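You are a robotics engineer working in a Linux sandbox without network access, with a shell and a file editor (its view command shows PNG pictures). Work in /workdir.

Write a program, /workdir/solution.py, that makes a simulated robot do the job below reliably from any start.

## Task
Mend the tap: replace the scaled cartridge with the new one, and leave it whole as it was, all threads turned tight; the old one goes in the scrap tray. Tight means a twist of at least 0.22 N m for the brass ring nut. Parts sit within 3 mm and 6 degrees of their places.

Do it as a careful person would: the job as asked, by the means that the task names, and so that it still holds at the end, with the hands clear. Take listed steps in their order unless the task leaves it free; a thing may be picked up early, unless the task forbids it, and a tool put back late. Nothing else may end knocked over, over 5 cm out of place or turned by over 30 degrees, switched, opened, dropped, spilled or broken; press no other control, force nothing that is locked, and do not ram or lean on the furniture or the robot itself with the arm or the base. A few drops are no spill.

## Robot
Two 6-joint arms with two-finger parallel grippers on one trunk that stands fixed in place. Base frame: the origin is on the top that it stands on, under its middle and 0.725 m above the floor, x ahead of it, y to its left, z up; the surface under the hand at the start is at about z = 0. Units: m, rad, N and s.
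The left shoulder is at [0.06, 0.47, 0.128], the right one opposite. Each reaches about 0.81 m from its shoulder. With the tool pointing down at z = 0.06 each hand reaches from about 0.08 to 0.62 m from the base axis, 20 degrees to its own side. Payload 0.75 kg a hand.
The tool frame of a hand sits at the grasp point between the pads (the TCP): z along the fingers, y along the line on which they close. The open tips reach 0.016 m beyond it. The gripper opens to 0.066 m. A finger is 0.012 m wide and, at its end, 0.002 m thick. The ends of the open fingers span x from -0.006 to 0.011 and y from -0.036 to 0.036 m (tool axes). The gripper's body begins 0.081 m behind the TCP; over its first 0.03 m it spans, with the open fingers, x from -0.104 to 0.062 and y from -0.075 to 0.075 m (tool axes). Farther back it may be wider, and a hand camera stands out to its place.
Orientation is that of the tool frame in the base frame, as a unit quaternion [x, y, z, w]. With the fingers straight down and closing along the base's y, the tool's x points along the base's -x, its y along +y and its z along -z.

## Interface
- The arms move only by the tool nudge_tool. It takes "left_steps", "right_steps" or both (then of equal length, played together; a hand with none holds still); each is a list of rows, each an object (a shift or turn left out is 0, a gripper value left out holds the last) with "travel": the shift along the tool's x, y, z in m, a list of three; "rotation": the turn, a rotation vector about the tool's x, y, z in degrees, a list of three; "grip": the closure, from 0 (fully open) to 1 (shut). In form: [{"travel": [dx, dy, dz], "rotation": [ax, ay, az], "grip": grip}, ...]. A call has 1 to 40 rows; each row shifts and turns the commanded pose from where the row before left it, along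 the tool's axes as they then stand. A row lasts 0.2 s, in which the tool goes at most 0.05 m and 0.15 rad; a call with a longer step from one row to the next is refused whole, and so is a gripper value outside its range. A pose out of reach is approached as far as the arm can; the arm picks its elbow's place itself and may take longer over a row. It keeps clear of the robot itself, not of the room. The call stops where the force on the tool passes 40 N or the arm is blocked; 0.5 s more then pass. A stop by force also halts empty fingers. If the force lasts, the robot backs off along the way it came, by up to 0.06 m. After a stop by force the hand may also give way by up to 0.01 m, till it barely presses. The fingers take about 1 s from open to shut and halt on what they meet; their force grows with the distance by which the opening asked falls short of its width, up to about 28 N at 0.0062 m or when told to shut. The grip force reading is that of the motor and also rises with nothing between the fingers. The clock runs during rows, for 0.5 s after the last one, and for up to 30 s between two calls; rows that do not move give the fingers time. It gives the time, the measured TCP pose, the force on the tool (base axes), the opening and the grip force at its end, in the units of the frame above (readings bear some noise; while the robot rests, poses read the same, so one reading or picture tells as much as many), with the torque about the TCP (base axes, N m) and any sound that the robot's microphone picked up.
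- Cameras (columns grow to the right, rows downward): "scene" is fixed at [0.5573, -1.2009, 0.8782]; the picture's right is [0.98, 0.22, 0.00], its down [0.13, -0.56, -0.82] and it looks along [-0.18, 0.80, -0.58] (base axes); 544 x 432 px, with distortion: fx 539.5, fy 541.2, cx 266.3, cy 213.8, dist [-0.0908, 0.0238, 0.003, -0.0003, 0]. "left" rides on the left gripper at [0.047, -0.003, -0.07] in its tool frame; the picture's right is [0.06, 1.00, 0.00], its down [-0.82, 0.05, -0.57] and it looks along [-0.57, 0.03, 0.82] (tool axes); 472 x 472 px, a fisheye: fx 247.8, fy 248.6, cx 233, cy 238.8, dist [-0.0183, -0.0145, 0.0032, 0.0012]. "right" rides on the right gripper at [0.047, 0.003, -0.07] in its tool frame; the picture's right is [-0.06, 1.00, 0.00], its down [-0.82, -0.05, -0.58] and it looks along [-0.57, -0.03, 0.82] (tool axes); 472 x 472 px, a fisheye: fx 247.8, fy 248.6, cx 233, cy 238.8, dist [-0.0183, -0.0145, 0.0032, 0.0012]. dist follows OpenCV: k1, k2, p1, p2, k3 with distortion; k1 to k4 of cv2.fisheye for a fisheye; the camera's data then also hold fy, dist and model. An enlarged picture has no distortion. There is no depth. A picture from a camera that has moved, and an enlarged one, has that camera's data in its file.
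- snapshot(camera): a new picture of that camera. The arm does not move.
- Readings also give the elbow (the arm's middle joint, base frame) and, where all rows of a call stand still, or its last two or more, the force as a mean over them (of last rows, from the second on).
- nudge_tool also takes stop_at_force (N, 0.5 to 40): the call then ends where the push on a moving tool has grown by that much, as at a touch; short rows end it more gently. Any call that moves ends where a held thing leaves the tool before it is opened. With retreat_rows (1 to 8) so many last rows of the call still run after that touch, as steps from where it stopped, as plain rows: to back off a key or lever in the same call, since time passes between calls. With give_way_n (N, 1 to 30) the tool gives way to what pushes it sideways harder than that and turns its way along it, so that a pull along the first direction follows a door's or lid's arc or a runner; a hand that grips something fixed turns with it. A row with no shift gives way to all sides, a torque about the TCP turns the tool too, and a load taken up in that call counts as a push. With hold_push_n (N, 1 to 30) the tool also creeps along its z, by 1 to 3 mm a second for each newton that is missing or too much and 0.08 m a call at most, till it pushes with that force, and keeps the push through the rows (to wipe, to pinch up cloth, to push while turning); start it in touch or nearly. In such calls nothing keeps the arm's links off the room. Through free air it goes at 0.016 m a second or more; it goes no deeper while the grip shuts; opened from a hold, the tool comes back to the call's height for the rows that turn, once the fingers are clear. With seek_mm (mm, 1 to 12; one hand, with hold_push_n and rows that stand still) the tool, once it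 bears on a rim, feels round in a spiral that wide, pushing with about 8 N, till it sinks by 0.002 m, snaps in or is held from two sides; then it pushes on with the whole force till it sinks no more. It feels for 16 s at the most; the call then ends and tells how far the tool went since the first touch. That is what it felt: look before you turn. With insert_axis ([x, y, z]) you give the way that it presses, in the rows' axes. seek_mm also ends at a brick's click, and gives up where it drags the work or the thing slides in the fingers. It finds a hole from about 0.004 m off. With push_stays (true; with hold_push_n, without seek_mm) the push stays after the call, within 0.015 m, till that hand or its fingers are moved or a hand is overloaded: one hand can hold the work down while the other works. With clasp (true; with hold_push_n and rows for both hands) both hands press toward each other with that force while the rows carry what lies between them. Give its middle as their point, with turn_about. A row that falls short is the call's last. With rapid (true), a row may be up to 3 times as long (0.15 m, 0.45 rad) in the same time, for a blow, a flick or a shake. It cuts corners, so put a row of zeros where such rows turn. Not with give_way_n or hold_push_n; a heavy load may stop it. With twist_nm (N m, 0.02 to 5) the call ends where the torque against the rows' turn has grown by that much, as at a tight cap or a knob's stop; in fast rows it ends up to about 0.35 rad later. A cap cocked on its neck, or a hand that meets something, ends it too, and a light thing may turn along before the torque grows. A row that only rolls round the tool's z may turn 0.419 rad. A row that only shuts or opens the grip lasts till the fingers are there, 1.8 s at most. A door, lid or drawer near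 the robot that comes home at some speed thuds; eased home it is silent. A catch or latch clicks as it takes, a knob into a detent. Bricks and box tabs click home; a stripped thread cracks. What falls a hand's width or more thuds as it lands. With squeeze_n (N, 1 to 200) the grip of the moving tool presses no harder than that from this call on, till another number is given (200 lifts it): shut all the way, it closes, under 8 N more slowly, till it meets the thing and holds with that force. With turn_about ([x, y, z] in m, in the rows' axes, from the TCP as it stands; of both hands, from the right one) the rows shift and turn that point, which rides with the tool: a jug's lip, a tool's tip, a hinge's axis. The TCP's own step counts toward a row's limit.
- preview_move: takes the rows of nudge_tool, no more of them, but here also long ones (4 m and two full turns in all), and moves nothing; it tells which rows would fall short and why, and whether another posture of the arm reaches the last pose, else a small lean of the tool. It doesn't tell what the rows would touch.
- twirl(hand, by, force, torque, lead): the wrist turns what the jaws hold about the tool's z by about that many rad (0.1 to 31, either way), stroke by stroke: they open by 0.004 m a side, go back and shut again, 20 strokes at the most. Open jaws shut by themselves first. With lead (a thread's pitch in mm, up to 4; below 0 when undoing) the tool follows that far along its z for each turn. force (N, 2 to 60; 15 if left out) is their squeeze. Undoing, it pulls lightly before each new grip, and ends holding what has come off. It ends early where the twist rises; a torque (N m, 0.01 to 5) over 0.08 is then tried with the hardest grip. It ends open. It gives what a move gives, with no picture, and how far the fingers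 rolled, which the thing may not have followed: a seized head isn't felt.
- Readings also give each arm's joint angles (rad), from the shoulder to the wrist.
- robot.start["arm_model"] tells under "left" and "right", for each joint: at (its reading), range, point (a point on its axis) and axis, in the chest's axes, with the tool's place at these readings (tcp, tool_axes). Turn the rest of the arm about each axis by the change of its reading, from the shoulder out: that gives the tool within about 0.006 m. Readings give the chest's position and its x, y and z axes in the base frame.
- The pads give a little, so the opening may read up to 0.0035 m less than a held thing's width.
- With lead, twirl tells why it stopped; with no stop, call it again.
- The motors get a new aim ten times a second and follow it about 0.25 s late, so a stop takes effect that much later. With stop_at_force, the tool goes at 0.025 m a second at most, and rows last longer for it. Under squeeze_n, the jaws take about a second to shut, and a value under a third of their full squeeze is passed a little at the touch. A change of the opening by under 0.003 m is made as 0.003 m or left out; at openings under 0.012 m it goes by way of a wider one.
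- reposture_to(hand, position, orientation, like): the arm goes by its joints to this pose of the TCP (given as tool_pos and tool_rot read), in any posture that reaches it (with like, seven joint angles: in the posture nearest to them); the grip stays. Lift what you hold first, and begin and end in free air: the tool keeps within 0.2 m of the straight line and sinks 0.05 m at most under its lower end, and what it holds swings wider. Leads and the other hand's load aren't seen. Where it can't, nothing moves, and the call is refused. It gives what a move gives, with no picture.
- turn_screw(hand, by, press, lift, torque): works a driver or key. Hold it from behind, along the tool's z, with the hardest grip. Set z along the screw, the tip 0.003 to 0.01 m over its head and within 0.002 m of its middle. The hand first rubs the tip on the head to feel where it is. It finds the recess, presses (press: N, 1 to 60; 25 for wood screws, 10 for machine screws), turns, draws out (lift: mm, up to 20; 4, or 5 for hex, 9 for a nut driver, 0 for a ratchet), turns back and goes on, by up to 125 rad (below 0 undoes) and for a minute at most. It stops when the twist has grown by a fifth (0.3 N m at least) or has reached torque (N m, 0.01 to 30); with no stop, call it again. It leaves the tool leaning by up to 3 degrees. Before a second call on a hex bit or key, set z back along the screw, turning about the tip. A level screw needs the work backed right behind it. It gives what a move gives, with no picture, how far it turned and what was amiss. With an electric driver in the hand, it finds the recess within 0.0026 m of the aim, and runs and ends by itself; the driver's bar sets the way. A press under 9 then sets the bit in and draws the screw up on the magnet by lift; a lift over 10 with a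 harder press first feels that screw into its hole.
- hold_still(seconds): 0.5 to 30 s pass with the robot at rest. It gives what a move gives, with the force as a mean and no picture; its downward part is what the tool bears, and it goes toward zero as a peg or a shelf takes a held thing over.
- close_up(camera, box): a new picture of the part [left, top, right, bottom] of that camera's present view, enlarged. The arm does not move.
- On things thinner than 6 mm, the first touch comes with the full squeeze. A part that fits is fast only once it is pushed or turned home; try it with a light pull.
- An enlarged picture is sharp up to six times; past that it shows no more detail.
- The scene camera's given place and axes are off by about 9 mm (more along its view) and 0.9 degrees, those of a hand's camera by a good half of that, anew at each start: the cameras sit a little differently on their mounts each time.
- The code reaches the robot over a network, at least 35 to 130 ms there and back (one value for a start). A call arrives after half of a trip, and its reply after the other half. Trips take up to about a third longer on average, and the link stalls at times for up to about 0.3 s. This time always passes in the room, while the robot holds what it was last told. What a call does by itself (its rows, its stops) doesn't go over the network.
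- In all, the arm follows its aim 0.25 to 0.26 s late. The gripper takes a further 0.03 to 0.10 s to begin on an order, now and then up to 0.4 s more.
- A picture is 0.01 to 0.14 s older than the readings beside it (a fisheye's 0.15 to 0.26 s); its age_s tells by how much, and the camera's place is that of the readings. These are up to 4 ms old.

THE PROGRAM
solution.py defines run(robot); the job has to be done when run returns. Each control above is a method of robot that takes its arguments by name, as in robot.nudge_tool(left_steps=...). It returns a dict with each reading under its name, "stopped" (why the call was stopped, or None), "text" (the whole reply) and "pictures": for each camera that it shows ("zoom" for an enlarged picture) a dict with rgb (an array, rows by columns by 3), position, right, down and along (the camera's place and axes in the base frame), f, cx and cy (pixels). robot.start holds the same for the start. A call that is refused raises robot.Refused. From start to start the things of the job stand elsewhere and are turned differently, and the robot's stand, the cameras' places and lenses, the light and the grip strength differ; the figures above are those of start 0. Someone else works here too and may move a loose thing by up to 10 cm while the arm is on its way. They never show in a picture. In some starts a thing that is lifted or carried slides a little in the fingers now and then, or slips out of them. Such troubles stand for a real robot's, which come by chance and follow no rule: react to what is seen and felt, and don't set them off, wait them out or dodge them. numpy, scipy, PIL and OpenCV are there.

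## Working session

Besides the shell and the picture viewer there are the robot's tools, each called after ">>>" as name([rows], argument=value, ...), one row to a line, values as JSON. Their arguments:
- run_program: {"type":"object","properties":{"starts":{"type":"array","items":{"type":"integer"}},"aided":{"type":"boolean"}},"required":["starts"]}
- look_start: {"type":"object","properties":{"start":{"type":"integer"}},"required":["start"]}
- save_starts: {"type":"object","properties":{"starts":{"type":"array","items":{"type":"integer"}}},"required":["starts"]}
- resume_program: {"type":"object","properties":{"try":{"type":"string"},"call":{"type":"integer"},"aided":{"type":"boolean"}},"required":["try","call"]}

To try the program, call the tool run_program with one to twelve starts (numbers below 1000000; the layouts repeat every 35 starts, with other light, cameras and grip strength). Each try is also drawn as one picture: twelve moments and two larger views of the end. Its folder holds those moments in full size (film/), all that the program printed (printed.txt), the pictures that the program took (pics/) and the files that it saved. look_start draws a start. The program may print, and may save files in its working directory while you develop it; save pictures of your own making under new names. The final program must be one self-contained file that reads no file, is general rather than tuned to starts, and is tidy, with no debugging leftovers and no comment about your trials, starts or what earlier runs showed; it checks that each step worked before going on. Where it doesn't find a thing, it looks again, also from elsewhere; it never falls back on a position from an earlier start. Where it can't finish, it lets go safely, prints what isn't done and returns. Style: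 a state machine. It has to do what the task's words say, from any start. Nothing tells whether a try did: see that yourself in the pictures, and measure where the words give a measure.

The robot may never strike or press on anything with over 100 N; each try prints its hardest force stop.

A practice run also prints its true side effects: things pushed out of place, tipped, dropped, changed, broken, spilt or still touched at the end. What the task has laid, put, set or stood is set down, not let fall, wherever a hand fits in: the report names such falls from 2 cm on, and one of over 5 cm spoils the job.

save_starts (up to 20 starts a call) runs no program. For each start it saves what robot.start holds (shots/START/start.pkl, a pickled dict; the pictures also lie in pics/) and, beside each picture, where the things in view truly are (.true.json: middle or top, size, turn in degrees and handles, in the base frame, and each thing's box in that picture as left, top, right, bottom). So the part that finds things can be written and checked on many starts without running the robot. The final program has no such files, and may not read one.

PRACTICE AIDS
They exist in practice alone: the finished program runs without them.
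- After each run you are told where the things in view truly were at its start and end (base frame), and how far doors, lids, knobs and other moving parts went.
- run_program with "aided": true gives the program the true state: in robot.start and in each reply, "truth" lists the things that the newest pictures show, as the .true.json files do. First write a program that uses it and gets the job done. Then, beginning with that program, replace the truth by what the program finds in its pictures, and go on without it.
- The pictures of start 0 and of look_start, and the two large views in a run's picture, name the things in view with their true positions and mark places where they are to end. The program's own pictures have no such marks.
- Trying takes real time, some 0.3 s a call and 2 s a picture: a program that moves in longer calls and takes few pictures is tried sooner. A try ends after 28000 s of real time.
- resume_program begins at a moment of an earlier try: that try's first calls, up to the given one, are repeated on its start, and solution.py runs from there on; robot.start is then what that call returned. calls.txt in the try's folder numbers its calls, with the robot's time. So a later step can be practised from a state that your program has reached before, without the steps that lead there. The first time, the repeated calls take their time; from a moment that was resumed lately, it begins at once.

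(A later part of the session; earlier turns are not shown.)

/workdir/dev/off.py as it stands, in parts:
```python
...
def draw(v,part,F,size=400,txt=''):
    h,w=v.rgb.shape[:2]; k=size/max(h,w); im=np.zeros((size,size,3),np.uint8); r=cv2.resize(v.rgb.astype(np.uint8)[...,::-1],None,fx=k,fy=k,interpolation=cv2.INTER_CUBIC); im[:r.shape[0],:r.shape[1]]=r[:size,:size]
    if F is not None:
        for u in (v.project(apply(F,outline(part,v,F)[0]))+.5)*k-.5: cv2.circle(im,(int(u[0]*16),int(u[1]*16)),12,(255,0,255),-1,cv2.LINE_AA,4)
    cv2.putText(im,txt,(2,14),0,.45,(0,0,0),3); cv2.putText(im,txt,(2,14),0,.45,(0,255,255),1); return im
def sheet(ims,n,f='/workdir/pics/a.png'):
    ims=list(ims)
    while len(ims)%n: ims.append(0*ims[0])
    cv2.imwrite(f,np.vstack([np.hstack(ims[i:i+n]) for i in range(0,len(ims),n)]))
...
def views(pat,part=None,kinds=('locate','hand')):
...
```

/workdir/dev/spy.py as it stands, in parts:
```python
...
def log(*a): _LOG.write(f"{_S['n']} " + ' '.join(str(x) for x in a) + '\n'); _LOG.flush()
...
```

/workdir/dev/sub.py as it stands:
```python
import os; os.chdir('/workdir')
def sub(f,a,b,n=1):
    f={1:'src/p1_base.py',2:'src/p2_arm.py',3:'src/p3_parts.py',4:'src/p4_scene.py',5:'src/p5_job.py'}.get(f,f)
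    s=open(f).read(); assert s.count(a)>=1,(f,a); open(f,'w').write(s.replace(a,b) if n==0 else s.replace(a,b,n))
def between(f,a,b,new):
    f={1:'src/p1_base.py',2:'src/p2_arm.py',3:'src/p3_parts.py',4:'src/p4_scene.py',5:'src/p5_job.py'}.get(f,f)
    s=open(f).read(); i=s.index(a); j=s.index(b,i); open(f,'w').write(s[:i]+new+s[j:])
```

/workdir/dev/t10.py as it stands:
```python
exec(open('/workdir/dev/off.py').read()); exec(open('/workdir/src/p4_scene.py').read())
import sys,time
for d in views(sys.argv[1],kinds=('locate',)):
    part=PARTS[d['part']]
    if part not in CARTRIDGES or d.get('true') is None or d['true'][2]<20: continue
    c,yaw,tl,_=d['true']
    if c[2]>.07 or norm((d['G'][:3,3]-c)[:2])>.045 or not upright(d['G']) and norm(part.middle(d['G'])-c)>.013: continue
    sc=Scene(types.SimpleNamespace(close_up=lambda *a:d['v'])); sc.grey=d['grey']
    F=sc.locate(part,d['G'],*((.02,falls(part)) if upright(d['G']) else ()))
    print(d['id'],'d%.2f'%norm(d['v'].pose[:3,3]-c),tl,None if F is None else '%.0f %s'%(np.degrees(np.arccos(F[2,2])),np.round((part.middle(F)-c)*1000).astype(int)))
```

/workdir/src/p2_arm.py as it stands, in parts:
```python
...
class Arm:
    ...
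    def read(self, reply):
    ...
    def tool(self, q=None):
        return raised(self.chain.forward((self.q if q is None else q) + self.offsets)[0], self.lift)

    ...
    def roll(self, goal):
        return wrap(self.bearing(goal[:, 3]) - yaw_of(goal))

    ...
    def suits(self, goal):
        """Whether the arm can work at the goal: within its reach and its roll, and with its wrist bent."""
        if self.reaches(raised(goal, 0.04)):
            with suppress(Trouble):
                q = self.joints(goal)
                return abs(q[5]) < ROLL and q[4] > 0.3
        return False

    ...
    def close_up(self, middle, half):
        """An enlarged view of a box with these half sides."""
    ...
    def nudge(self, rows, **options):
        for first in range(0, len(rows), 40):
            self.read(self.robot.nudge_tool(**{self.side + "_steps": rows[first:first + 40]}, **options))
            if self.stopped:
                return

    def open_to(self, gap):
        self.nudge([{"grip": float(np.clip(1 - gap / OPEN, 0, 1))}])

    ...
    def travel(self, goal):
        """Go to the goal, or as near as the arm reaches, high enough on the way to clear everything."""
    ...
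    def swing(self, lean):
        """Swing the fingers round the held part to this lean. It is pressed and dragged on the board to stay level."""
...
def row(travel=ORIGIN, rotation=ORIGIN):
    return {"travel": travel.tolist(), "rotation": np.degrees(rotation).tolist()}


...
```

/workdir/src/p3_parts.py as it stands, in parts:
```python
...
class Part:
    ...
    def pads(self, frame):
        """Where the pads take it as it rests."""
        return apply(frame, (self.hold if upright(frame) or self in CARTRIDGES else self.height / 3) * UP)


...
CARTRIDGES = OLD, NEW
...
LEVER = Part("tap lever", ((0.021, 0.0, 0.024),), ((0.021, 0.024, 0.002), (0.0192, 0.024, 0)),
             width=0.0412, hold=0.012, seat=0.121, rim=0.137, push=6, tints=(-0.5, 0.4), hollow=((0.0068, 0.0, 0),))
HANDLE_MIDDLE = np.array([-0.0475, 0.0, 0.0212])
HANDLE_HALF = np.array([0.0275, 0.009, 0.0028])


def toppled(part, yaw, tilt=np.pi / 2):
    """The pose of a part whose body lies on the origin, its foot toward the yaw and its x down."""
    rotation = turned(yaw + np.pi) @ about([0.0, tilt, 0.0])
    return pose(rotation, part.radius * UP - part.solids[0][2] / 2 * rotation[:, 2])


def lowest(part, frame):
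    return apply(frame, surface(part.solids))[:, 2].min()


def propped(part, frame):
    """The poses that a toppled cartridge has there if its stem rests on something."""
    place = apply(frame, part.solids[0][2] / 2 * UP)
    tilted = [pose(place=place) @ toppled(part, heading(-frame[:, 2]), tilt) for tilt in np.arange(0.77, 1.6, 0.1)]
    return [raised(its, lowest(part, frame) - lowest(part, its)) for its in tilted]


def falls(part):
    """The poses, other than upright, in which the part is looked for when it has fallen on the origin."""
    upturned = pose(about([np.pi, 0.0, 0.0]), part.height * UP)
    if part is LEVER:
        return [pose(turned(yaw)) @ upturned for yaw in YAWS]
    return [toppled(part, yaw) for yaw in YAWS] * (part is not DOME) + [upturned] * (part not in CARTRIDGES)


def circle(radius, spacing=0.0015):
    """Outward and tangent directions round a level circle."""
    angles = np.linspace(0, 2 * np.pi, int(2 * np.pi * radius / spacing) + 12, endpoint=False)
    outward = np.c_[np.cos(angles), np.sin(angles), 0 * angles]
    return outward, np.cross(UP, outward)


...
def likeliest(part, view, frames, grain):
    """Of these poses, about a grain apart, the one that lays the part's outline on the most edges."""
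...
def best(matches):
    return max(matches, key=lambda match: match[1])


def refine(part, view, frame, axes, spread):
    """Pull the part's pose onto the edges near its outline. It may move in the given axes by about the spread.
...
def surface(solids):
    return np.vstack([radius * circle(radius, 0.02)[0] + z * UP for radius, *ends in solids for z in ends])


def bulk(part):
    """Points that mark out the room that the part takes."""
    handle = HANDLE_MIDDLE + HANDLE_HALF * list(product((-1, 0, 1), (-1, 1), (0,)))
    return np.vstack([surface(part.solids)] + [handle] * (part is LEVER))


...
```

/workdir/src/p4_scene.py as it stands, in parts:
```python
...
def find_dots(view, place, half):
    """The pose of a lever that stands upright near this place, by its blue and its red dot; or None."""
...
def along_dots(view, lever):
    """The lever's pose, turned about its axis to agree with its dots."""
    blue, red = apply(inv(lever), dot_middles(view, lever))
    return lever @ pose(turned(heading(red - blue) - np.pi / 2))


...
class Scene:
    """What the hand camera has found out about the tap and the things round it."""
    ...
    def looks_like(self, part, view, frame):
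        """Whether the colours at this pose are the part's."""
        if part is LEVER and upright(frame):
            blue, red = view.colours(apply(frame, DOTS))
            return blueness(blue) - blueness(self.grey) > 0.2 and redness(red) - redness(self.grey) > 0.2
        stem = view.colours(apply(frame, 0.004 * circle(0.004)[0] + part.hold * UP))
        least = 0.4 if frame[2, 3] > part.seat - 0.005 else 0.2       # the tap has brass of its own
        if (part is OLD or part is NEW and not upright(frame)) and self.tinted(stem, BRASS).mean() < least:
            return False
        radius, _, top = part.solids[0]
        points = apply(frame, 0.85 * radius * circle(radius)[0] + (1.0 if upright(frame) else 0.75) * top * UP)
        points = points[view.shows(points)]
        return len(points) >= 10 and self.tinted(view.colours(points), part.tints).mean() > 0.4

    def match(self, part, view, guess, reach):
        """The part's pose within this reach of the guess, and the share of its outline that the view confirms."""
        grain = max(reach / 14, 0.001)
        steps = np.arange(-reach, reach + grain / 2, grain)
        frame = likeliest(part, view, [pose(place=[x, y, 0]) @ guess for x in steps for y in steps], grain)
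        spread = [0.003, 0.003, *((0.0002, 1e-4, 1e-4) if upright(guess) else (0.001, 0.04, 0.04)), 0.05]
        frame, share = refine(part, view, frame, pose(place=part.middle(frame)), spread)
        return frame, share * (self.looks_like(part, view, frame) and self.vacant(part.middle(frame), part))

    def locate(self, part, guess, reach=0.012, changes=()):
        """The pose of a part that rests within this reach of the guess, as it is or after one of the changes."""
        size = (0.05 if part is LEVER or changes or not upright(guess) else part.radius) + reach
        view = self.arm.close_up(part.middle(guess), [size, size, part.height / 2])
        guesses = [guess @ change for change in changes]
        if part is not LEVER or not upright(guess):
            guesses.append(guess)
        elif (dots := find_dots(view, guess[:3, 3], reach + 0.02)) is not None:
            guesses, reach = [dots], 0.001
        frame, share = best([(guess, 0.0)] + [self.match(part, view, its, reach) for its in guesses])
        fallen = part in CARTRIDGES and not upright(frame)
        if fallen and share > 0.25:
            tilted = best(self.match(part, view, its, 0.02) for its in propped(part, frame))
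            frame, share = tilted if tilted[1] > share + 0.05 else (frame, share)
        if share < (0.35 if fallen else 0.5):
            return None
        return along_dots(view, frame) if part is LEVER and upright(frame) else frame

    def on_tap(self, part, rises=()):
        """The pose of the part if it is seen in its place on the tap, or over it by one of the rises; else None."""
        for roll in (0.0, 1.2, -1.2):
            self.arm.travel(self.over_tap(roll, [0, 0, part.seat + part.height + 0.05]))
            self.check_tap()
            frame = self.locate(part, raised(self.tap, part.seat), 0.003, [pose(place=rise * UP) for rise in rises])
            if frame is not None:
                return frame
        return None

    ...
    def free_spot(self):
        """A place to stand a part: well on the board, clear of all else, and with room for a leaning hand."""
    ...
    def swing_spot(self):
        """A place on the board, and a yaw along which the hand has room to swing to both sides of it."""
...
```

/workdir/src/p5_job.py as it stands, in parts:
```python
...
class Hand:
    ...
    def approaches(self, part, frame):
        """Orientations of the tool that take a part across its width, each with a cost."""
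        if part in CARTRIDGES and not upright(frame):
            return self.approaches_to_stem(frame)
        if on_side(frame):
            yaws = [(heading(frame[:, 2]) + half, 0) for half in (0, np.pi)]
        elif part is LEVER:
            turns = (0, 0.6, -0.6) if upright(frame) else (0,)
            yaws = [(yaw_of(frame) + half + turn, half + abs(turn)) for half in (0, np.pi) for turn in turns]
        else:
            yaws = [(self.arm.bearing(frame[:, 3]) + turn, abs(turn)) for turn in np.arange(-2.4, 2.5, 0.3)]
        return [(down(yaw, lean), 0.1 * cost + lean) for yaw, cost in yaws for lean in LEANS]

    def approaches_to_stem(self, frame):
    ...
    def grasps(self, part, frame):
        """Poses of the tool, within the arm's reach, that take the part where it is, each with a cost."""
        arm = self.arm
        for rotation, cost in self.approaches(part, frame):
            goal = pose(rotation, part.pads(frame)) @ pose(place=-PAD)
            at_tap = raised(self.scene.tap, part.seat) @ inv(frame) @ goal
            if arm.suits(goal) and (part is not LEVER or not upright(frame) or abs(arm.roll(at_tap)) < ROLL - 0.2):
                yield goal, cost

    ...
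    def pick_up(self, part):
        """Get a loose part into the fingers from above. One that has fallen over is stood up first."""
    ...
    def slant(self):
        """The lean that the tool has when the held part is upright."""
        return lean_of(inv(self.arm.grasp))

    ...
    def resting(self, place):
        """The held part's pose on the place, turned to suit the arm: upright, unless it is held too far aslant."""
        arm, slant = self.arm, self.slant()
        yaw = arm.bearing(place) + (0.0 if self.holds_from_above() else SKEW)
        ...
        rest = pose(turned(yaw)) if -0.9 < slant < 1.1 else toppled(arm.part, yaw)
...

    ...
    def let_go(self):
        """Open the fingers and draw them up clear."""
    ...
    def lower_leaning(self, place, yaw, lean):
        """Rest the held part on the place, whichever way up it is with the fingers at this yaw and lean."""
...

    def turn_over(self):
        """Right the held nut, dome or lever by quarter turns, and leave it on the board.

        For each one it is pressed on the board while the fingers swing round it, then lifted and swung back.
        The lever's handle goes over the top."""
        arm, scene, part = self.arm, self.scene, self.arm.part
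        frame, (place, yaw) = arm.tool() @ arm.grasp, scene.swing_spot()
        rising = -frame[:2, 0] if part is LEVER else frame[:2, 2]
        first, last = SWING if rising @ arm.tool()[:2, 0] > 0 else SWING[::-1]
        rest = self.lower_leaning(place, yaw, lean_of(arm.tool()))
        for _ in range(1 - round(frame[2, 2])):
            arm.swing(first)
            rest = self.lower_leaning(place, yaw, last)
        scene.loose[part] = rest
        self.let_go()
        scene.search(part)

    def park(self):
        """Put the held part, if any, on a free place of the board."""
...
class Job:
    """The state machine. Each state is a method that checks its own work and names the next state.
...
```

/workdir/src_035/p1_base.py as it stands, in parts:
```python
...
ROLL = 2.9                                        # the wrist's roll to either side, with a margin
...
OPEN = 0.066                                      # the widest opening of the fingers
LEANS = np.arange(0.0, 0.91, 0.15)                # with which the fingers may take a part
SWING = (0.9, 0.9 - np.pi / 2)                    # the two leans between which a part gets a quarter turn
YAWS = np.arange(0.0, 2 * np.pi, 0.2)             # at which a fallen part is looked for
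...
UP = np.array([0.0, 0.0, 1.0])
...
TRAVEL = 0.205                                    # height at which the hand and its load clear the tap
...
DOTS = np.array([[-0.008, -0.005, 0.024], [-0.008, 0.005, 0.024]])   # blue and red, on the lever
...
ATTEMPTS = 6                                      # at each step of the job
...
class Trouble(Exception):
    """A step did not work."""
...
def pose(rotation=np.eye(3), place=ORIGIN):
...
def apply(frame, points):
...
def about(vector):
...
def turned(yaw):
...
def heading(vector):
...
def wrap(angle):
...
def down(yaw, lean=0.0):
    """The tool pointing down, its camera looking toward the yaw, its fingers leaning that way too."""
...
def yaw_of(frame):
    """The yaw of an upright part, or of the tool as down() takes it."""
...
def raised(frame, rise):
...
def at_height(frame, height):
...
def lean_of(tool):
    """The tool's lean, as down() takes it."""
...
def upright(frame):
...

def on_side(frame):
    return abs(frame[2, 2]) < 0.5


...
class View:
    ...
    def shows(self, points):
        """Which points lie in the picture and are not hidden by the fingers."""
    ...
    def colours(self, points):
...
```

```bash
cd /workdir && cp -r src src_038 && cat > /tmp/e.py <<'E'
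exec(open('/workdir/dev/sub.py').read())
between(3,'def propped(part, frame):','def falls(part):','''def propped(part, frame):
    """The poses that the lever, or a toppled cartridge, has there if its handle or stem rests on something."""
    if part is LEVER:
        middle = pose(place=part.height / 2 * UP)
        tilted = [frame @ middle @ pose(about([0.0, -tilt, 0.0])) @ inv(middle) for tilt in np.arange(0.1, 0.65, 0.1)]
    else:
        body = pose(place=apply(frame, part.solids[0][2] / 2 * UP))
        tilted = [body @ toppled(part, heading(-frame[:, 2]), tilt) for tilt in np.arange(0.77, 1.6, 0.1)]
    return [raised(its, lowest(part, frame) - lowest(part, its)) for its in tilted]


''')
between(4,'    def locate(self, part, guess','    def on_tap(self','''    def recognise(self, part, view, guesses, reach, may_tilt):
        """The pose, near one of the guesses, in which the view shows the part; or None."""
        frame, share = best(self.match(part, view, guess, reach) for guess in guesses)
        lying = part in CARTRIDGES and not upright(frame)
        if may_tilt and (lying or part is LEVER) and (share > 0.25 or upright(frame)):
            tilted = best(self.match(part, view, its, 0.02) for its in propped(part, frame))
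            frame, share = tilted if tilted[1] > share + 0.05 else (frame, share)
        return frame if share >= (0.35 if lying else 0.5) else None

    def locate(self, part, guess, reach=0.012, changes=()):
        """The pose of a part that rests within this reach of the guess, as it is or after one of the changes."""
        may_tilt = bool(changes) or not upright(guess)
        size = (0.05 if part is LEVER or may_tilt else part.radius) + reach
        view = self.arm.close_up(part.middle(guess), [size, size, part.height / 2])
        guesses = [guess @ change for change in changes]
        if part is not LEVER or not upright(guess):
            guesses.append(guess)
        elif (dots := find_dots(view, guess[:3, 3], reach + 0.02)) is not None:
            frame = self.recognise(part, view, [dots], 0.001, may_tilt)
            if frame is not None:
                return along_dots(view, frame)
        return self.recognise(part, view, guesses, reach, may_tilt) if guesses else None

''')
sub(4,'''        if part is LEVER and upright(frame):
            blue, red = view.colours''','''        if part is LEVER and frame[2, 2] > 0:
            blue, red = view.colours''')
sub(3,'''    if part is LEVER and upright(frame):
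        outward, along = circle(0.003)
        edges += [(dot + 0.003 * outward, outward, along) for dot in DOTS]
    elif part is LEVER:
''','''    if part is LEVER and frame[2, 2] > 0:
        outward, along = circle(0.003)
        edges += [(dot + 0.003 * outward, outward, along) for dot in DOTS]
    if part is LEVER and not upright(frame):
''')
E
python3 /tmp/e.py; cat > dev/t13.py <<'E'
exec(open('/workdir/dev/off.py').read()); exec(open('/workdir/src/p4_scene.py').read())
import sys,time
_m=Scene.match; SH=[]
def m(self,*a):
    r=_m(self,*a); SH.append(r[1]); return r
Scene.match=m
for pat in sys.argv[2:]:
  out=[]; k=0; none=0
  for d in views(pat,LEVER,kinds=('locate',)):
    if d.get('grey') is None: continue
    t=d.get('true')
    if t is not None and t[2]<6: continue
    if d['G'][2,3]>.1 or not upright(d['G']): continue
    k+=1
    if k>int(sys.argv[1]): break
    sc=Scene(types.SimpleNamespace(close_up=lambda *a:d['v'])); sc.grey=d['grey']; SH.clear()
    F=sc.locate(LEVER,d['G'],.035,falls(LEVER))
    near=t is not None and norm((d['G'][:3,3]-t[0])[:2])<.06
    if F is None and not near: none+=1; continue
    dist=norm(d['v'].pose[:3,3]-d['G'][:3,3])
    out.append(f"{d['n']} d{dist:.2f} s{max(SH):.2f} "+('miss' if F is None else 'FALSE' if t is None else '%.0f/%.0f %s'%(np.degrees(np.arccos(F[2,2])),t[2],np.round((apply(F,[-.027,0,.012])-t[0])*1000).astype(int))))
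  print(pat,'true neg',none,' | '.join(out))
E
(python3 dev/t13.py 30 038_start62 032_start0 030_start5 > /tmp/a.txt &  python3 dev/t13.py 30 032_start9 033_start0 034_start12 > /tmp/b.txt; wait); cat /tmp/a.txt /tmp/b.txt
```

```text
038_start62 true neg 15 82 d0.34 s0.74 154/152 [0 0 0] | 84 d0.29 s0.64 155/152 [11 -9 -2] | 86 d0.29 s0.68 161/152 [ 3 -1 -7] | 89 d0.33 s0.56 160/152 [ 1  0 -3] | 92 d0.33 s0.49 miss | 95 d0.33 s0.62 176/152 [ -2   0 -16] | 97 d0.29 s0.72 163/152 [ 1  0 -6] | 99 d0.29 s0.72 159/152 [ 2 -1 -5] | 103 d0.32 s0.47 miss | 106 d0.33 s0.42 miss | 109 d0.34 s0.47 miss | 113 d0.34 s0.34 miss | 116 d0.32 s0.44 miss | 120 d0.34 s0.45 miss | 145 d0.34 s0.45 miss
032_start0 true neg 17 97 d0.33 s0.58 157/157 [ 4 -2 -2] | 102 d0.34 s0.67 159/157 [ 1 -3 -7] | 103 d0.32 s0.50 miss | 106 d0.34 s0.47 miss | 107 d0.32 s0.46 miss | 110 d0.32 s0.58 157/157 [ 4 -2 -3] | 111 d0.31 s0.50 miss | 114 d0.25 s0.36 miss | 118 d0.25 s0.44 miss | 122 d0.33 s0.60 160/157 [ -1  -1 -10] | 125 d0.32 s0.24 miss | 129 d0.38 s0.30 miss | 155 d0.29 s0.53 176/157 [223 344 -15]
030_start5 true neg 21 83 d0.36 s0.76 176/180 [14 38  3] | 87 d0.37 s0.80 179/180 [ 3  1 -2] | 91 d0.36 s0.71 179/180 [ 4  0 -4] | 108 d0.34 s0.47 miss | 111 d0.37 s0.77 179/180 [-26   4  -3] | 115 d0.36 s0.81 179/180 [13 41 -2] | 125 d0.34 s0.56 178/180 [11  6 -4] | 127 d0.36 s0.55 179/180 [-3 -2 -2] | 130 d0.53 s0.59 144/180 [100 254  13]
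032_start9 true neg 24 85 d0.32 s0.58 28/31 [  0   2 -13] | 86 d0.32 s0.58 28/31 [  0   2 -13] | 111 d0.38 s0.45 miss | 142 d0.38 s0.33 miss | 143 d0.37 s0.53 30/31 [-11  -2 -12] | 165 d0.43 s0.55 154/31 [328 254  -5]
033_start0 true neg 8 230 d0.31 s0.21 miss | 231 d0.31 s0.31 miss | 234 d0.31 s0.24 miss | 235 d0.31 s0.22 miss | 238 d0.32 s0.23 miss | 239 d0.32 s0.31 miss | 242 d0.32 s0.31 miss | 243 d0.33 s0.27 miss | 247 d0.33 s0.31 miss | 248 d0.32 s0.25 miss | 250 d0.28 s0.32 miss | 252 d0.28 s0.22 miss | 256 d0.33 s0.20 miss | 261 d0.34 s0.32 miss | 263 d0.28 s0.31 miss | 265 d0.28 s0.30 miss | 268 d0.35 s0.36 miss | 274 d0.32 s0.51 175/90 [ 37 -42  -1] | 276 d0.28 s0.31 miss | 278 d0.28 s0.26 miss | 309 d0.31 s0.30 miss | 310 d0.32 s0.24 miss
034_start12 true neg 18 218 d0.31 s0.41 miss | 223 d0.31 s0.40 miss | 228 d0.31 s0.30 miss | 233 d0.32 s0.37 miss | 236 d0.31 s0.37 miss | 240 d0.33 s0.24 miss | 244 d0.36 s0.32 miss | 248 d0.37 s0.34 miss | 253 d0.33 s0.38 miss | 257 d0.36 s0.25 miss | 258 d0.37 s0.57 159/90 [203  53  -1] | 266 d0.34 s0.53 166/90 [-374  259   -7]
```

```bash
cd /workdir && cat > /tmp/e.py <<'E'
exec(open('/workdir/dev/sub.py').read())
sub(3,"return apply(frame, surface(part.solids))[:, 2].min()","return apply(frame, bulk(part))[:, 2].min()")
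E
python3 /tmp/e.py; cat > dev/t14.py <<'E'
exec(open('/workdir/dev/off.py').read()); exec(open('/workdir/src/p4_scene.py').read())
import sys,time
_m=Scene.match; SH=[]
def m(self,*a):
    r=_m(self,*a); SH.append(r[1]); return r
Scene.match=m; ims=[]
for a in sys.argv[1:]:
  pat,ns=a.split(':'); ns=list(map(int,ns.split(',')))
  for d in views(pat.replace('/','_start'),LEVER,kinds=('locate',)):
    if d['n'] not in ns: continue
    t=d.get('true')
    sc=Scene(types.SimpleNamespace(close_up=lambda *a:d['v'])); sc.grey=d['grey']; SH.clear()
    F=sc.locate(LEVER,d['G'],.035,falls(LEVER))
    ims.append(draw(d['v'],LEVER,F,320,d['id']+' %.2f '%max(SH)+('' if F is None or t is None else '%.0f/%.0f %s'%(np.degrees(np.arccos(F[2,2])),t[2],np.round((apply(F,[-.027,0,.012])-t[0])*1000).astype(int)))))
sheet(ims,4)
E
python3 dev/t14.py 038/62:84,95,103,113 032/0:155 030/5:83,130 032/9:85,165 033/0:274 034/12:258,266
```

```text
(no output)
```

View /workdir/pics/a.png

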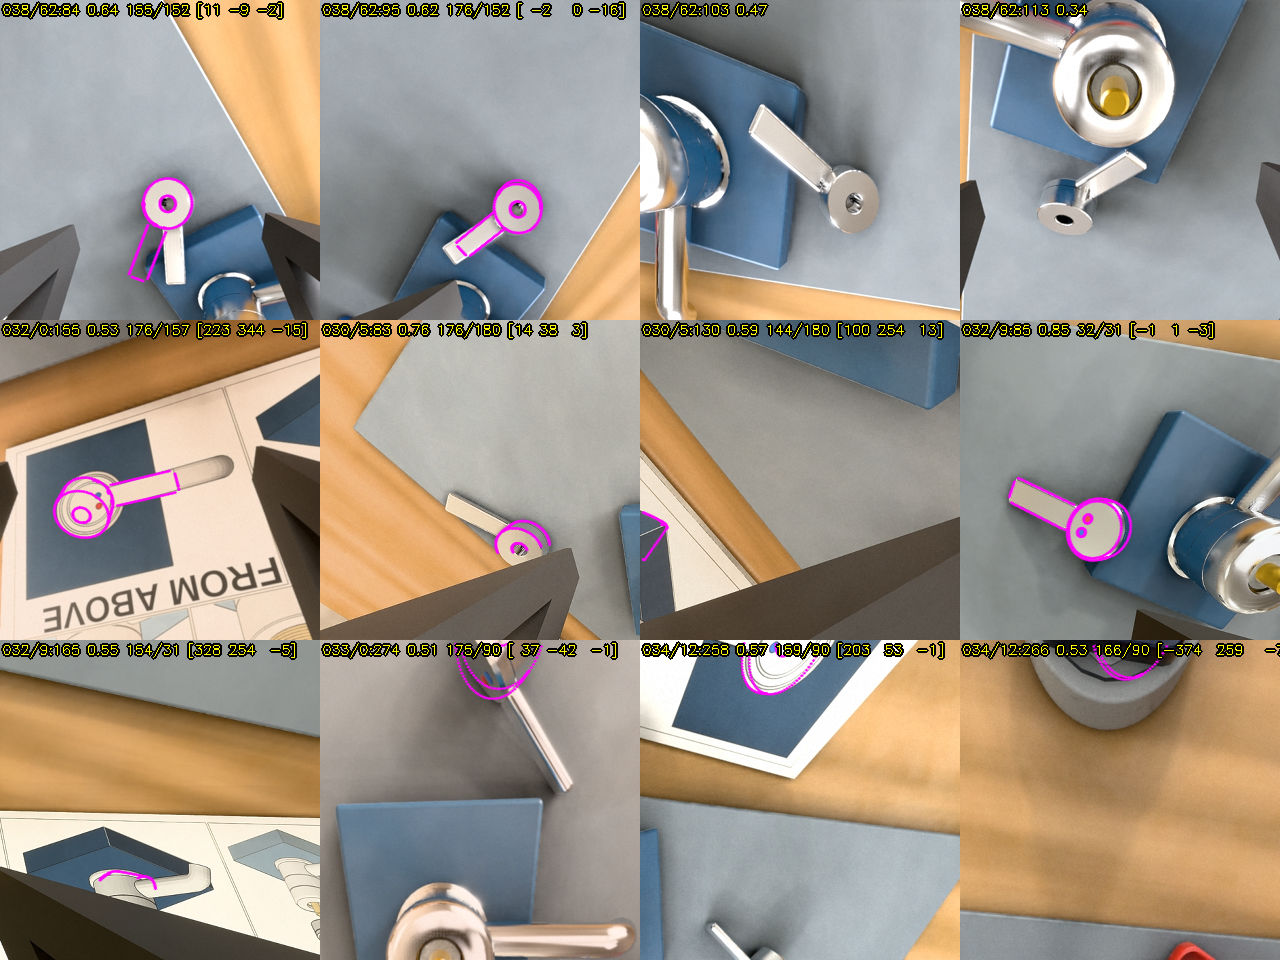

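```bash
cd /workdir && cat > /tmp/e.py <<'E'
exec(open('/workdir/dev/sub.py').read())
between(3,'def propped(part, frame):','def falls(part):','''def propped(part, frame, tilts=np.arange(0.0, 0.81, 0.1)):
    """The poses that a fallen lever or cartridge has there if one of its ends rests on something."""
    body, yaw, flat = pose(place=apply(frame, part.solids[0][2] / 2 * UP)), heading(-frame[:, 2]), np.pi / 2
    if part is LEVER:
        yaw, flat = yaw_of(frame) + np.pi, np.pi * (frame[2, 2] < 0)
    tilted = [body @ toppled(part, yaw, flat - tilt) for tilt in tilts]
    return [raised(its, lowest(part, frame) - lowest(part, its)) for its in tilted]


''')
sub(3,"return [pose(turned(yaw)) @ upturned for yaw in YAWS]","return [its for yaw in YAWS for its in propped(part, pose(turned(yaw)) @ upturned, (0.0, 0.45))]")
sub(4,'''        stem = view.colours(''','''        if part is LEVER and view.shows(apply(frame, bulk(part))).mean() < 0.9:
            return False
        stem = view.colours(''')
E
python3 /tmp/e.py; time (python3 dev/t13.py 40 038_start62 032_start0 030_start5 > /tmp/a.txt &  python3 dev/t13.py 40 032_start9 033_start0 034_start12 034_start0 > /tmp/b.txt; wait); cat /tmp/a.txt /tmp/b.txt
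```

```text
038_start62 true neg 18 82 d0.34 s0.64 159/152 [11 -8 -3] | 84 d0.29 s0.66 153/152 [ 8 -5 -1] | 86 d0.29 s0.67 154/152 [-2  1 -3] | 89 d0.33 s0.72 159/152 [-1  0  2] | 92 d0.33 s0.59 153/152 [-8  2 -1] | 95 d0.33 s0.62 176/152 [ -2   0 -16] | 97 d0.29 s0.68 162/152 [11 -7 -6] | 99 d0.29 s0.66 154/152 [-2  1 -3] | 103 d0.32 s0.54 152/152 [-15   2   1] | 106 d0.33 s0.53 153/152 [-9  2 -1] | 109 d0.34 s0.50 miss | 113 d0.34 s0.54 155/152 [ 0 -2 -4] | 116 d0.32 s0.50 153/152 [-9  2 -1] | 120 d0.34 s0.52 153/152 [-16   2  -1] | 145 d0.34 s0.54 155/152 [-37 -24   3] | 148 d0.33 s0.15 miss | 152 d0.35 s0.45 miss | 153 d0.37 s0.41 miss | 157 d0.36 s0.59 154/152 [-4  1 -2] | 161 d0.37 s0.70 156/152 [-6  1 -8] | 181 d0.33 s0.55 154/152 [-9  2 -1] | 184 d0.34 s0.65 152/152 [ 1 -3 -5]
032_start0 true neg 28 97 d0.33 s0.59 157/157 [ 14 -10  -2] | 102 d0.34 s0.59 157/157 [ 14 -10  -1] | 103 d0.32 s0.43 miss | 106 d0.34 s0.55 157/157 [ 4 -2 -2] | 107 d0.32 s0.48 miss | 110 d0.32 s0.61 156/157 [ 2 -1 -2] | 111 d0.31 s0.51 169/157 [-11 -52   4] | 114 d0.25 s0.32 miss | 118 d0.25 s0.36 miss | 122 d0.33 s0.58 157/157 [ 0  0 -2] | 125 d0.32 s0.24 miss | 129 d0.38 s0.31 miss
030_start5 true neg 28 82 d0.52 s0.63 142/180 [ 98 242  13] | 83 d0.36 s0.26 miss | 87 d0.37 s0.86 179/180 [ 3  0 -3] | 91 d0.36 s0.77 178/180 [ 3 -1 -4] | 108 d0.34 s0.64 179/180 [12  6 -3] | 111 d0.37 s0.39 miss | 115 d0.36 s0.78 179/180 [18 30 -2] | 125 d0.34 s0.55 178/180 [11  6 -4] | 127 d0.36 s0.52 179/180 [-14  -2  -3] | 140 d0.49 s0.62 179/180 [-3 -4 -3] | 148 d0.31 s0.69 178/180 [-4 -2 -4] | 151 d0.31 s0.66 178/180 [-4 -2 -4]
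032_start9 true neg 33 85 d0.32 s0.85 32/31 [-1  1 -3] | 86 d0.32 s0.82 32/31 [ 0  1 -3] | 111 d0.38 s0.58 33/31 [-3  0 -3] | 142 d0.38 s0.54 33/31 [-3  0 -2] | 143 d0.37 s0.51 30/31 [-6 -1 -6] | 190 d0.38 s0.65 30/31 [-5 -1 -5] | 219 d0.33 s0.59 31/31 [-1 -1 -3]
033_start0 true neg 9 230 d0.31 s0.24 miss | 231 d0.31 s0.31 miss | 234 d0.31 s0.33 miss | 235 d0.31 s0.24 miss | 238 d0.32 s0.23 miss | 239 d0.32 s0.32 miss | 242 d0.32 s0.33 miss | 243 d0.33 s0.35 miss | 244 d0.55 s0.61 144/90 [123 321   5] | 247 d0.33 s0.34 miss | 248 d0.32 s0.32 miss | 250 d0.28 s0.32 miss | 252 d0.28 s0.28 miss | 256 d0.33 s0.20 miss | 261 d0.34 s0.30 miss | 263 d0.28 s0.39 miss | 265 d0.28 s0.32 miss | 268 d0.35 s0.46 miss | 274 d0.32 s0.17 miss | 276 d0.28 s0.33 miss | 278 d0.28 s0.33 miss | 309 d0.31 s0.30 miss | 310 d0.32 s0.25 miss | 318 d0.31 s0.32 miss | 319 d0.31 s0.23 miss | 321 d0.25 s0.29 miss | 323 d0.25 s0.28 miss | 326 d0.31 s0.28 miss | 327 d0.31 s0.27 miss | 330 d0.32 s0.30 miss | 331 d0.31 s0.30 miss
034_start12 true neg 26 218 d0.31 s0.39 miss | 223 d0.31 s0.41 miss | 228 d0.31 s0.30 miss | 233 d0.32 s0.41 miss | 236 d0.31 s0.38 miss | 240 d0.33 s0.24 miss | 244 d0.36 s0.35 miss | 248 d0.37 s0.34 miss | 253 d0.33 s0.00 miss | 257 d0.36 s0.25 miss | 278 d0.47 s0.24 miss | 282 d0.32 s0.00 miss | 283 d0.32 s0.23 miss | 287 d0.32 s0.29 miss
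034_start0 true neg 13 228 d0.31 s0.52 miss | 230 d0.31 s0.50 177/180 [ 1 -2  0] | 246 d0.31 s0.52 155/180 [ 9 29 19] | 252 d0.32 s0.72 172/180 [-2  1  2] | 254 d0.28 s0.50 177/180 [-2  0  2]
real	7m23.269s
user	12m15.476s
sys	1m17.132s
```

```bash
cd /workdir && (python3 dev/t10.py '03[67]*' > /tmp/c0.txt &) ; sleep 5; cat > /tmp/e.py <<'E'
exec(open('/workdir/dev/sub.py').read())
sub(4,'''        spread = [0.003, 0.003, *((0.0002, 1e-4, 1e-4) if upright(guess) else (0.001, 0.04, 0.04)), 0.05]
        frame, share = refine(part, view, frame, pose(place=part.middle(frame)), spread)
''','''        axes, spread = pose(place=part.middle(frame)), [0.003, 0.003, 0.0002, 1e-4, 1e-4, 0.05]
        if not upright(guess):
            frame = likeliest(part, view, axes @ WIGGLES @ inv(axes) @ frame, 0.0015)
            spread[2:5] = 0.001, 0.04, 0.04
        frame, share = refine(part, view, frame, axes, spread)
''')
sub(3,'''HANDLE_HALF = np.array([0.0275, 0.009, 0.0028])
''','''HANDLE_HALF = np.array([0.0275, 0.009, 0.0028])
WIGGLES = np.array([pose(turned(0.03 * turn), [0.0015 * x, 0.0015 * y, 0])       # tried round a fallen part's pose
                    for turn in range(-4, 5) for x in range(-2, 3) for y in range(-2, 3)])
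''')
E
python3 /tmp/e.py; export OMP_NUM_THREADS=1 OPENBLAS_NUM_THREADS=1; time (python3 dev/t13.py 22 038_start62 032_start0 030_start5 034_start0 > /tmp/a.txt &  python3 dev/t10.py '03[67]*' > /tmp/c1.txt; wait); cat /tmp/a.txt; paste <(cut -d' ' -f1- /tmp/c0.txt) <(cut -d' ' -f4- /tmp/c1.txt) | awk 'NR%2==0' | head -50
```

```text
038_start62 true neg 8 82 d0.34 s0.65 155/152 [-10   2  -1] | 84 d0.29 s0.68 153/152 [ 0  0 -1] | 86 d0.29 s0.71 153/152 [ 1 -1  0] | 89 d0.33 s0.68 154/152 [ 1  0 -2] | 92 d0.33 s0.59 153/152 [-11   2   0] | 95 d0.33 s0.66 176/152 [ -1   0 -16] | 97 d0.29 s0.74 153/152 [ 1  0 -1] | 99 d0.29 s0.68 152/152 [ 1 -1  0] | 103 d0.32 s0.56 152/152 [-12   2   1] | 106 d0.33 s0.55 153/152 [-11   2   0] | 109 d0.34 s0.64 152/152 [ 1 -3 -3] | 113 d0.34 s0.55 147/152 [-3 -2  2] | 116 d0.32 s0.53 153/152 [-11   2  -1] | 120 d0.34 s0.54 154/152 [-9  1 -1]
032_start0 true neg 10 97 d0.33 s0.68 158/157 [ 2 -1 -4] | 102 d0.34 s0.69 158/157 [ 1 -2 -5] | 103 d0.32 s0.46 miss | 106 d0.34 s0.59 156/157 [2 0 0] | 107 d0.32 s0.47 miss | 110 d0.32 s0.59 156/157 [2 0 0] | 111 d0.31 s0.48 miss | 114 d0.25 s0.36 miss | 118 d0.25 s0.49 miss | 122 d0.33 s0.65 156/157 [ 2 -1 -2] | 125 d0.32 s0.44 miss | 129 d0.38 s0.34 miss
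030_start5 true neg 16 83 d0.36 s0.24 miss | 87 d0.37 s0.87 178/180 [ 2  0 -1] | 91 d0.36 s0.78 179/180 [ 5  0 -4] | 108 d0.34 s0.71 178/180 [ 1 -1 -2] | 111 d0.37 s0.38 miss | 115 d0.36 s0.79 179/180 [ 1 -1 -2]
034_start0 true neg 13 228 d0.31 s0.64 179/180 [ 0 -2 -1] | 230 d0.31 s0.69 179/180 [ 0 -2 -5] | 246 d0.31 s0.67 177/180 [ 0 -2  0] | 252 d0.32 s0.69 178/180 [-2 10  0] | 254 d0.28 s0.69 177/180 [ 1  0 -5]
036/46:313 d0.28 90 91 [0 0 0]	89 [ 1  1 -2]
036/46:321 d0.17 90 90 [-1  2 -4]	90 [-1  2 -4]
036/46:328 d0.28 90 88 [ 1  1 -2]	89 [ 1  1 -2]
036/46:375 d0.16 90 88 [ 1  0 -1]	88 [ 1  0 -1]
036/46:529 d0.33 90 88 [-1  2 -3]	88 [-1  2 -3]
036/46:533 d0.28 90 90 [-1  2 -1]	90 [-1  2 -1]
036/46:539 d0.31 90 90 [-1  1 -1]	90 [-1  1 -1]
036/46:544 d0.28 90 91 [ 0  1 -1]	91 [ 0  1 -1]
036/46:550 d0.17 90 85 [0 0 0]	85 [0 0 0]
036/46:556 d0.28 90 91 [ 0  1 -1]	91 [ 0  1 -1]
036/46:575 d0.31 90 89 [0 1 0]	89 [0 1 0]
036/46:579 d0.28 90 90 [-1  2 -1]	90 [-1  2 -1]
036/46:593 d0.31 90 88 [ 0  1 -1]	89 [ 0  1 -1]
036/46:600 d0.28 90 91 [ 0  1 -1]	89 [-1  2  0]
036/46:644 d0.16 90 87 [ 1 -1 -1]	87 [ 1 -1 -1]
036/55:310 d0.29 77 78 [1 0 3]	80 [1 0 3]
036/55:352 d0.29 77 73 [1 0 2]	74 [0 0 2]
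036/55:393 d0.29 77 73 [1 0 1]	75 [0 0 1]
036/55:425 d0.29 77 None	75 [1 0 1]
037/55:362 d0.30 90 89 [0 0 1]	89 [0 0 2]
037/55:368 d0.13 90 91 [0 0 1]	91 [0 0 1]
037/55:413 d0.15 90 88 [ 0  2 -1]	88 [ 0  2 -1]
037/55:463 d0.14 90 87 [ 0 -1  2]	87 [ 0 -1  2]
037/61:330 d0.26 90 90 [1 2 1]	89 [1 2 1]
037/61:378 d0.11 90 91 [2 2 1]	91 [2 2 1]
037/61:425 d0.14 90 88 [1 1 1]	88 [1 1 1]
037/61:473 d0.14 90 88 [1 1 1]	88 [1 1 1]
037/61:518 d0.14 90 88 [1 1 1]	88 [1 1 1]
037/61:572 d0.14 90 88 [1 1 1]	88 [1 1 1]
037/61:618 d0.14 90 88 [1 1 1]	88 [1 1 1]
037/61:664 d0.14 90 88 [1 1 1]	88 [1 1 1]
real	5m36.063s
user	5m57.025s
sys	0m34.667s
```

```bash
cd /workdir && cat > /tmp/e.py <<'E'
exec(open('/workdir/dev/sub.py').read())
sub(1,'''def on_side(frame):''','''def right_way_up(frame):
    return frame[2, 2] > 0.5


def on_side(frame):''')
sub(3,"if part is LEVER and frame[2, 2] > 0:","if part is LEVER and right_way_up(frame):")
sub(4,"if part is LEVER and frame[2, 2] > 0:","if part is LEVER and right_way_up(frame):")
sub(3,"yaw_of(frame) + np.pi, np.pi * (frame[2, 2] < 0)","yaw_of(frame) + np.pi, 0.0 if right_way_up(frame) else np.pi")
sub(3,"(self.hold if upright(frame) or self","(self.hold if right_way_up(frame) or self")
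sub(5,'''        return [(down(yaw, lean), 0.1 * cost + lean) for yaw, cost in yaws for lean in LEANS]
''','''        axis = UP if on_side(frame) else frame[:3, 2]
        rated = [(down(yaw, lean), 0.1 * cost) for yaw, cost in yaws for lean in LEANS]
        return [(rotation, cost + np.arccos(min(abs(rotation[:, 2] @ axis), 1.0))) for rotation, cost in rated]
''')
sub(5,'''            if arm.suits(goal) and (part is not LEVER or not upright(frame) or abs(arm.roll(at_tap)) < ROLL - 0.2):
''','''            if arm.suits(goal) and not (part is LEVER and right_way_up(frame) and abs(arm.roll(at_tap)) > ROLL - 0.2):
''')
sub(5,'''        rest = self.lower_leaning(place, yaw, lean_of(arm.tool()))
''','''        tilt = wrap(4 * (lean_of(arm.tool()) - self.slant())) / 4
        rest = self.lower_leaning(place, yaw, lean_of(arm.tool()) - tilt)
''')
E
python3 /tmp/e.py; cat dev/f4.py; cat dev/f2.py; cat dev/f3.py
```

```text
# test: turn lever, dome, nut upside down (nut also on its side) on the board, then pick up again
def _flip(job,part,n):
    h,a,s=job.hand,job.arm,job.scene; place,yaw=s.swing_spot(); frame=a.tool()@a.grasp
    rising=frame[:3,:3]@([-1,0,-1] if part is LEVER else UP)
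    first,last=SWING if rising[:2]@a.tool()[:2,0]>0 else SWING[::-1]
    rest=h.lower_leaning(place,yaw,lean_of(a.tool()))
    for _ in range(n):
        a.swing(first); rest=h.lower_leaning(place,yaw,last)
    s.loose[part]=rest; h.let_go(); s.unseen.add(part); log('=== FLIPPED',part.name,n); raise Trouble('injected')
_left={LEVER:[2],DOME:[2],NUT:[1,2]}
def _wrap(name,part):
    f=getattr(Job,name)
    def g(self):
        nxt=f(self)
        self.hand.pick_up(part); log('=== HELD',part.name)
        if _left[part]: _flip(self,part,_left[part].pop())
        self.hand.park(); return nxt
    g.__name__=name; setattr(Job,name,g)
for n,p in (('take_lever_off',LEVER),('take_dome_off',DOME),('take_nut_off',NUT)): _wrap(n,p)
Job.scrap_old_cartridge=lambda self: None
def _sw(self,r,lean):
    F=np.array([d['r']['right_ft_force'] for d in _S['trace'][-14:]]); self.snapshot(); t=_true(self.part)
    log(' swing',round(lean,2),'fz',F[:,2].min(),F[:,2].max(),'side',round(norm(F[:,:2],axis=1).max()),'gap',self.gap,'true tilt',t and t[2])
_hook(Arm,'swing',_sw)
_app=Hand.approaches
Hand.approaches=lambda self,part,frame: [(R,c) for R,c in _app(self,part,frame) if part is not LEVER or abs(np.sin(yaw_of(R)-yaw_of(frame)))<.1]
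# fault injection: parts slip out of the fingers at lifts
_rng=np.random.default_rng(); _done=set(); _follow=Arm.follow
PDROP=lambda part,ontap: 1.0 if part in (OLD,NEW) else 0.4 if (part is NUT and ontap) else 0.0
def _f(self,path):
    job=_S['job']
    if self.part is not None and job.hand.holds() and self.part not in job.scene.fitted and _S.get('z0') is not None:
        z=[self.tool(q)[2,3]-_S['z0'] for q in path]; key=(self.part.name,_S['z0']>.1)
        if z[-1]>_S['gain'] and key not in _done:
            _done.add(key)
            if _rng.random()<PDROP(self.part,key[1]):
                _follow(self,path[:int(np.argmax(np.array(z)>_S['gain']))+1])
                self.open_to(self.gap+.006); self.nudge([row()]*2); self.open_to(0.0); log('=== DROP',*key,round(1000*(self.height()-_S['z0'])))
                self.stopped='injected'; return
    _follow(self,path)
Arm.follow=_f
_hook(Hand,'close_on',lambda self,r,*a: _S.update(z0=self.arm.height(),gain=_rng.uniform(.045,.06 if self.arm.height()>.1 else .11)))
# test: drop lever, dome, nut in a random attitude from ~10 cm, recover, repeat
_rng=np.random.default_rng(); _park=Hand.park; _left={LEVER:2,DOME:2,NUT:2}
def _toss(job):
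    a,s=job.arm,job.scene; p=s.free_spot(); lean=_rng.uniform(1.6,1.9)
    a.travel(pose(down(a.bearing(p)+1.3,.5),[*p[:2],.22])); a.move(pose(down(a.bearing(p)+1.3,lean),[*p[:2],.2]))
    part=a.part; a.open_to(OPEN); a.nudge([row()]*3); a.open_to(0.); log('=== DROP',part.name)
    a.move(pose(down(a.bearing(p)+1.3,0),[*p[:2],.22])); raise Trouble('injected')
def _wrap(name,part):
    f=getattr(Job,name)
    def g(self):
        _S['toss']=part in self.scene.fitted; nxt=f(self)
        self.hand.pick_up(part); log('=== HELD',part.name)
        if _left[part]: _left[part]-=1; _toss(self)
        self.hand.park(); return nxt
    g.__name__=name; setattr(Job,name,g)
def _pk(self):
    part=self.arm.part
    if part and _S.pop('toss',0): _left[part]-=1; _toss(_S['job'])
    _park(self)
Hand.park=_pk
for n,p in (('take_lever_off',LEVER),('take_dome_off',DOME),('take_nut_off',NUT)): _wrap(n,p)
Job.scrap_old_cartridge=lambda self: None
def _sw(self,r,lean):
    F=np.array([d['r']['right_ft_force'] for d in _S['trace'][-14:]]); self.snapshot(); t=_true(self.part)
    log(' swing',round(lean,2),'fz',F[:,2].min(),F[:,2].max(),'side',round(norm(F[:,:2],axis=1).max()),'gap',self.gap,'true tilt',t and t[2])
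_hook(Arm,'swing',_sw)
```

```bash
cd /workdir && cat > dev/f6.py <<'E'
# test: lever propped on the plate, then dropped on the way between tap and board; recover each time
_rng=np.random.default_rng(); _left=['drop']*4+['prop']
def _prop(job):
    h,a,s=job.hand,job.arm,job.scene; place,yaw=s.swing_spot(); frame=a.tool()@a.grasp
    first,last=SWING if -frame[:2,0]@a.tool()[:2,0]>0 else SWING[::-1]
    h.lower_leaning(place,yaw,lean_of(a.tool()))
    for _ in range(2):
        a.swing(first); h.lower_leaning(place,yaw,last)
    a.swing(0.0)
    for ang in (-np.pi/2,0,np.pi/2):
        hub=apply(s.tap,turned(ang)@[(.07 if ang else .06)+_rng.uniform(.04,.055),0,.06])
        F=pose(turned(yaw_of(s.tap)+ang+_rng.uniform(-.4,.4))@about([np.pi,0,0]),hub); goal=F@inv(a.grasp)
        if a.suits(goal): break
    a.travel(goal); s.loose[LEVER]=F; a.open_to(OPEN); a.nudge([row()]*3); h.let_go(); s.unseen.add(LEVER); log('=== PROPPED'); raise Trouble('injected')
def _drop(job):
    h,a,s=job.hand,job.arm,job.scene; k=_rng.uniform(.1,.9)
    goal=h.resting(s.tap[:3,3]*(1-k)+k*s.free_spot())@inv(a.grasp)
    a.travel(at_height(goal,TRAVEL)); a.open_to(a.gap+.006); a.nudge([row()]*2); a.open_to(0.); log('=== DROP',round(k,2)); raise Trouble('injected')
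_f0=Job.take_lever_off
def take_lever_off(self):
    _f0(self); self.hand.pick_up(LEVER); log('=== HELD')
    if _left: (_prop if _left.pop()=='prop' else _drop)(self)
    self.hand.park()
Job.take_lever_off=take_lever_off; ATTEMPTS=9
E
tools/mk dev/f6.py
```

```text
(no output)
```

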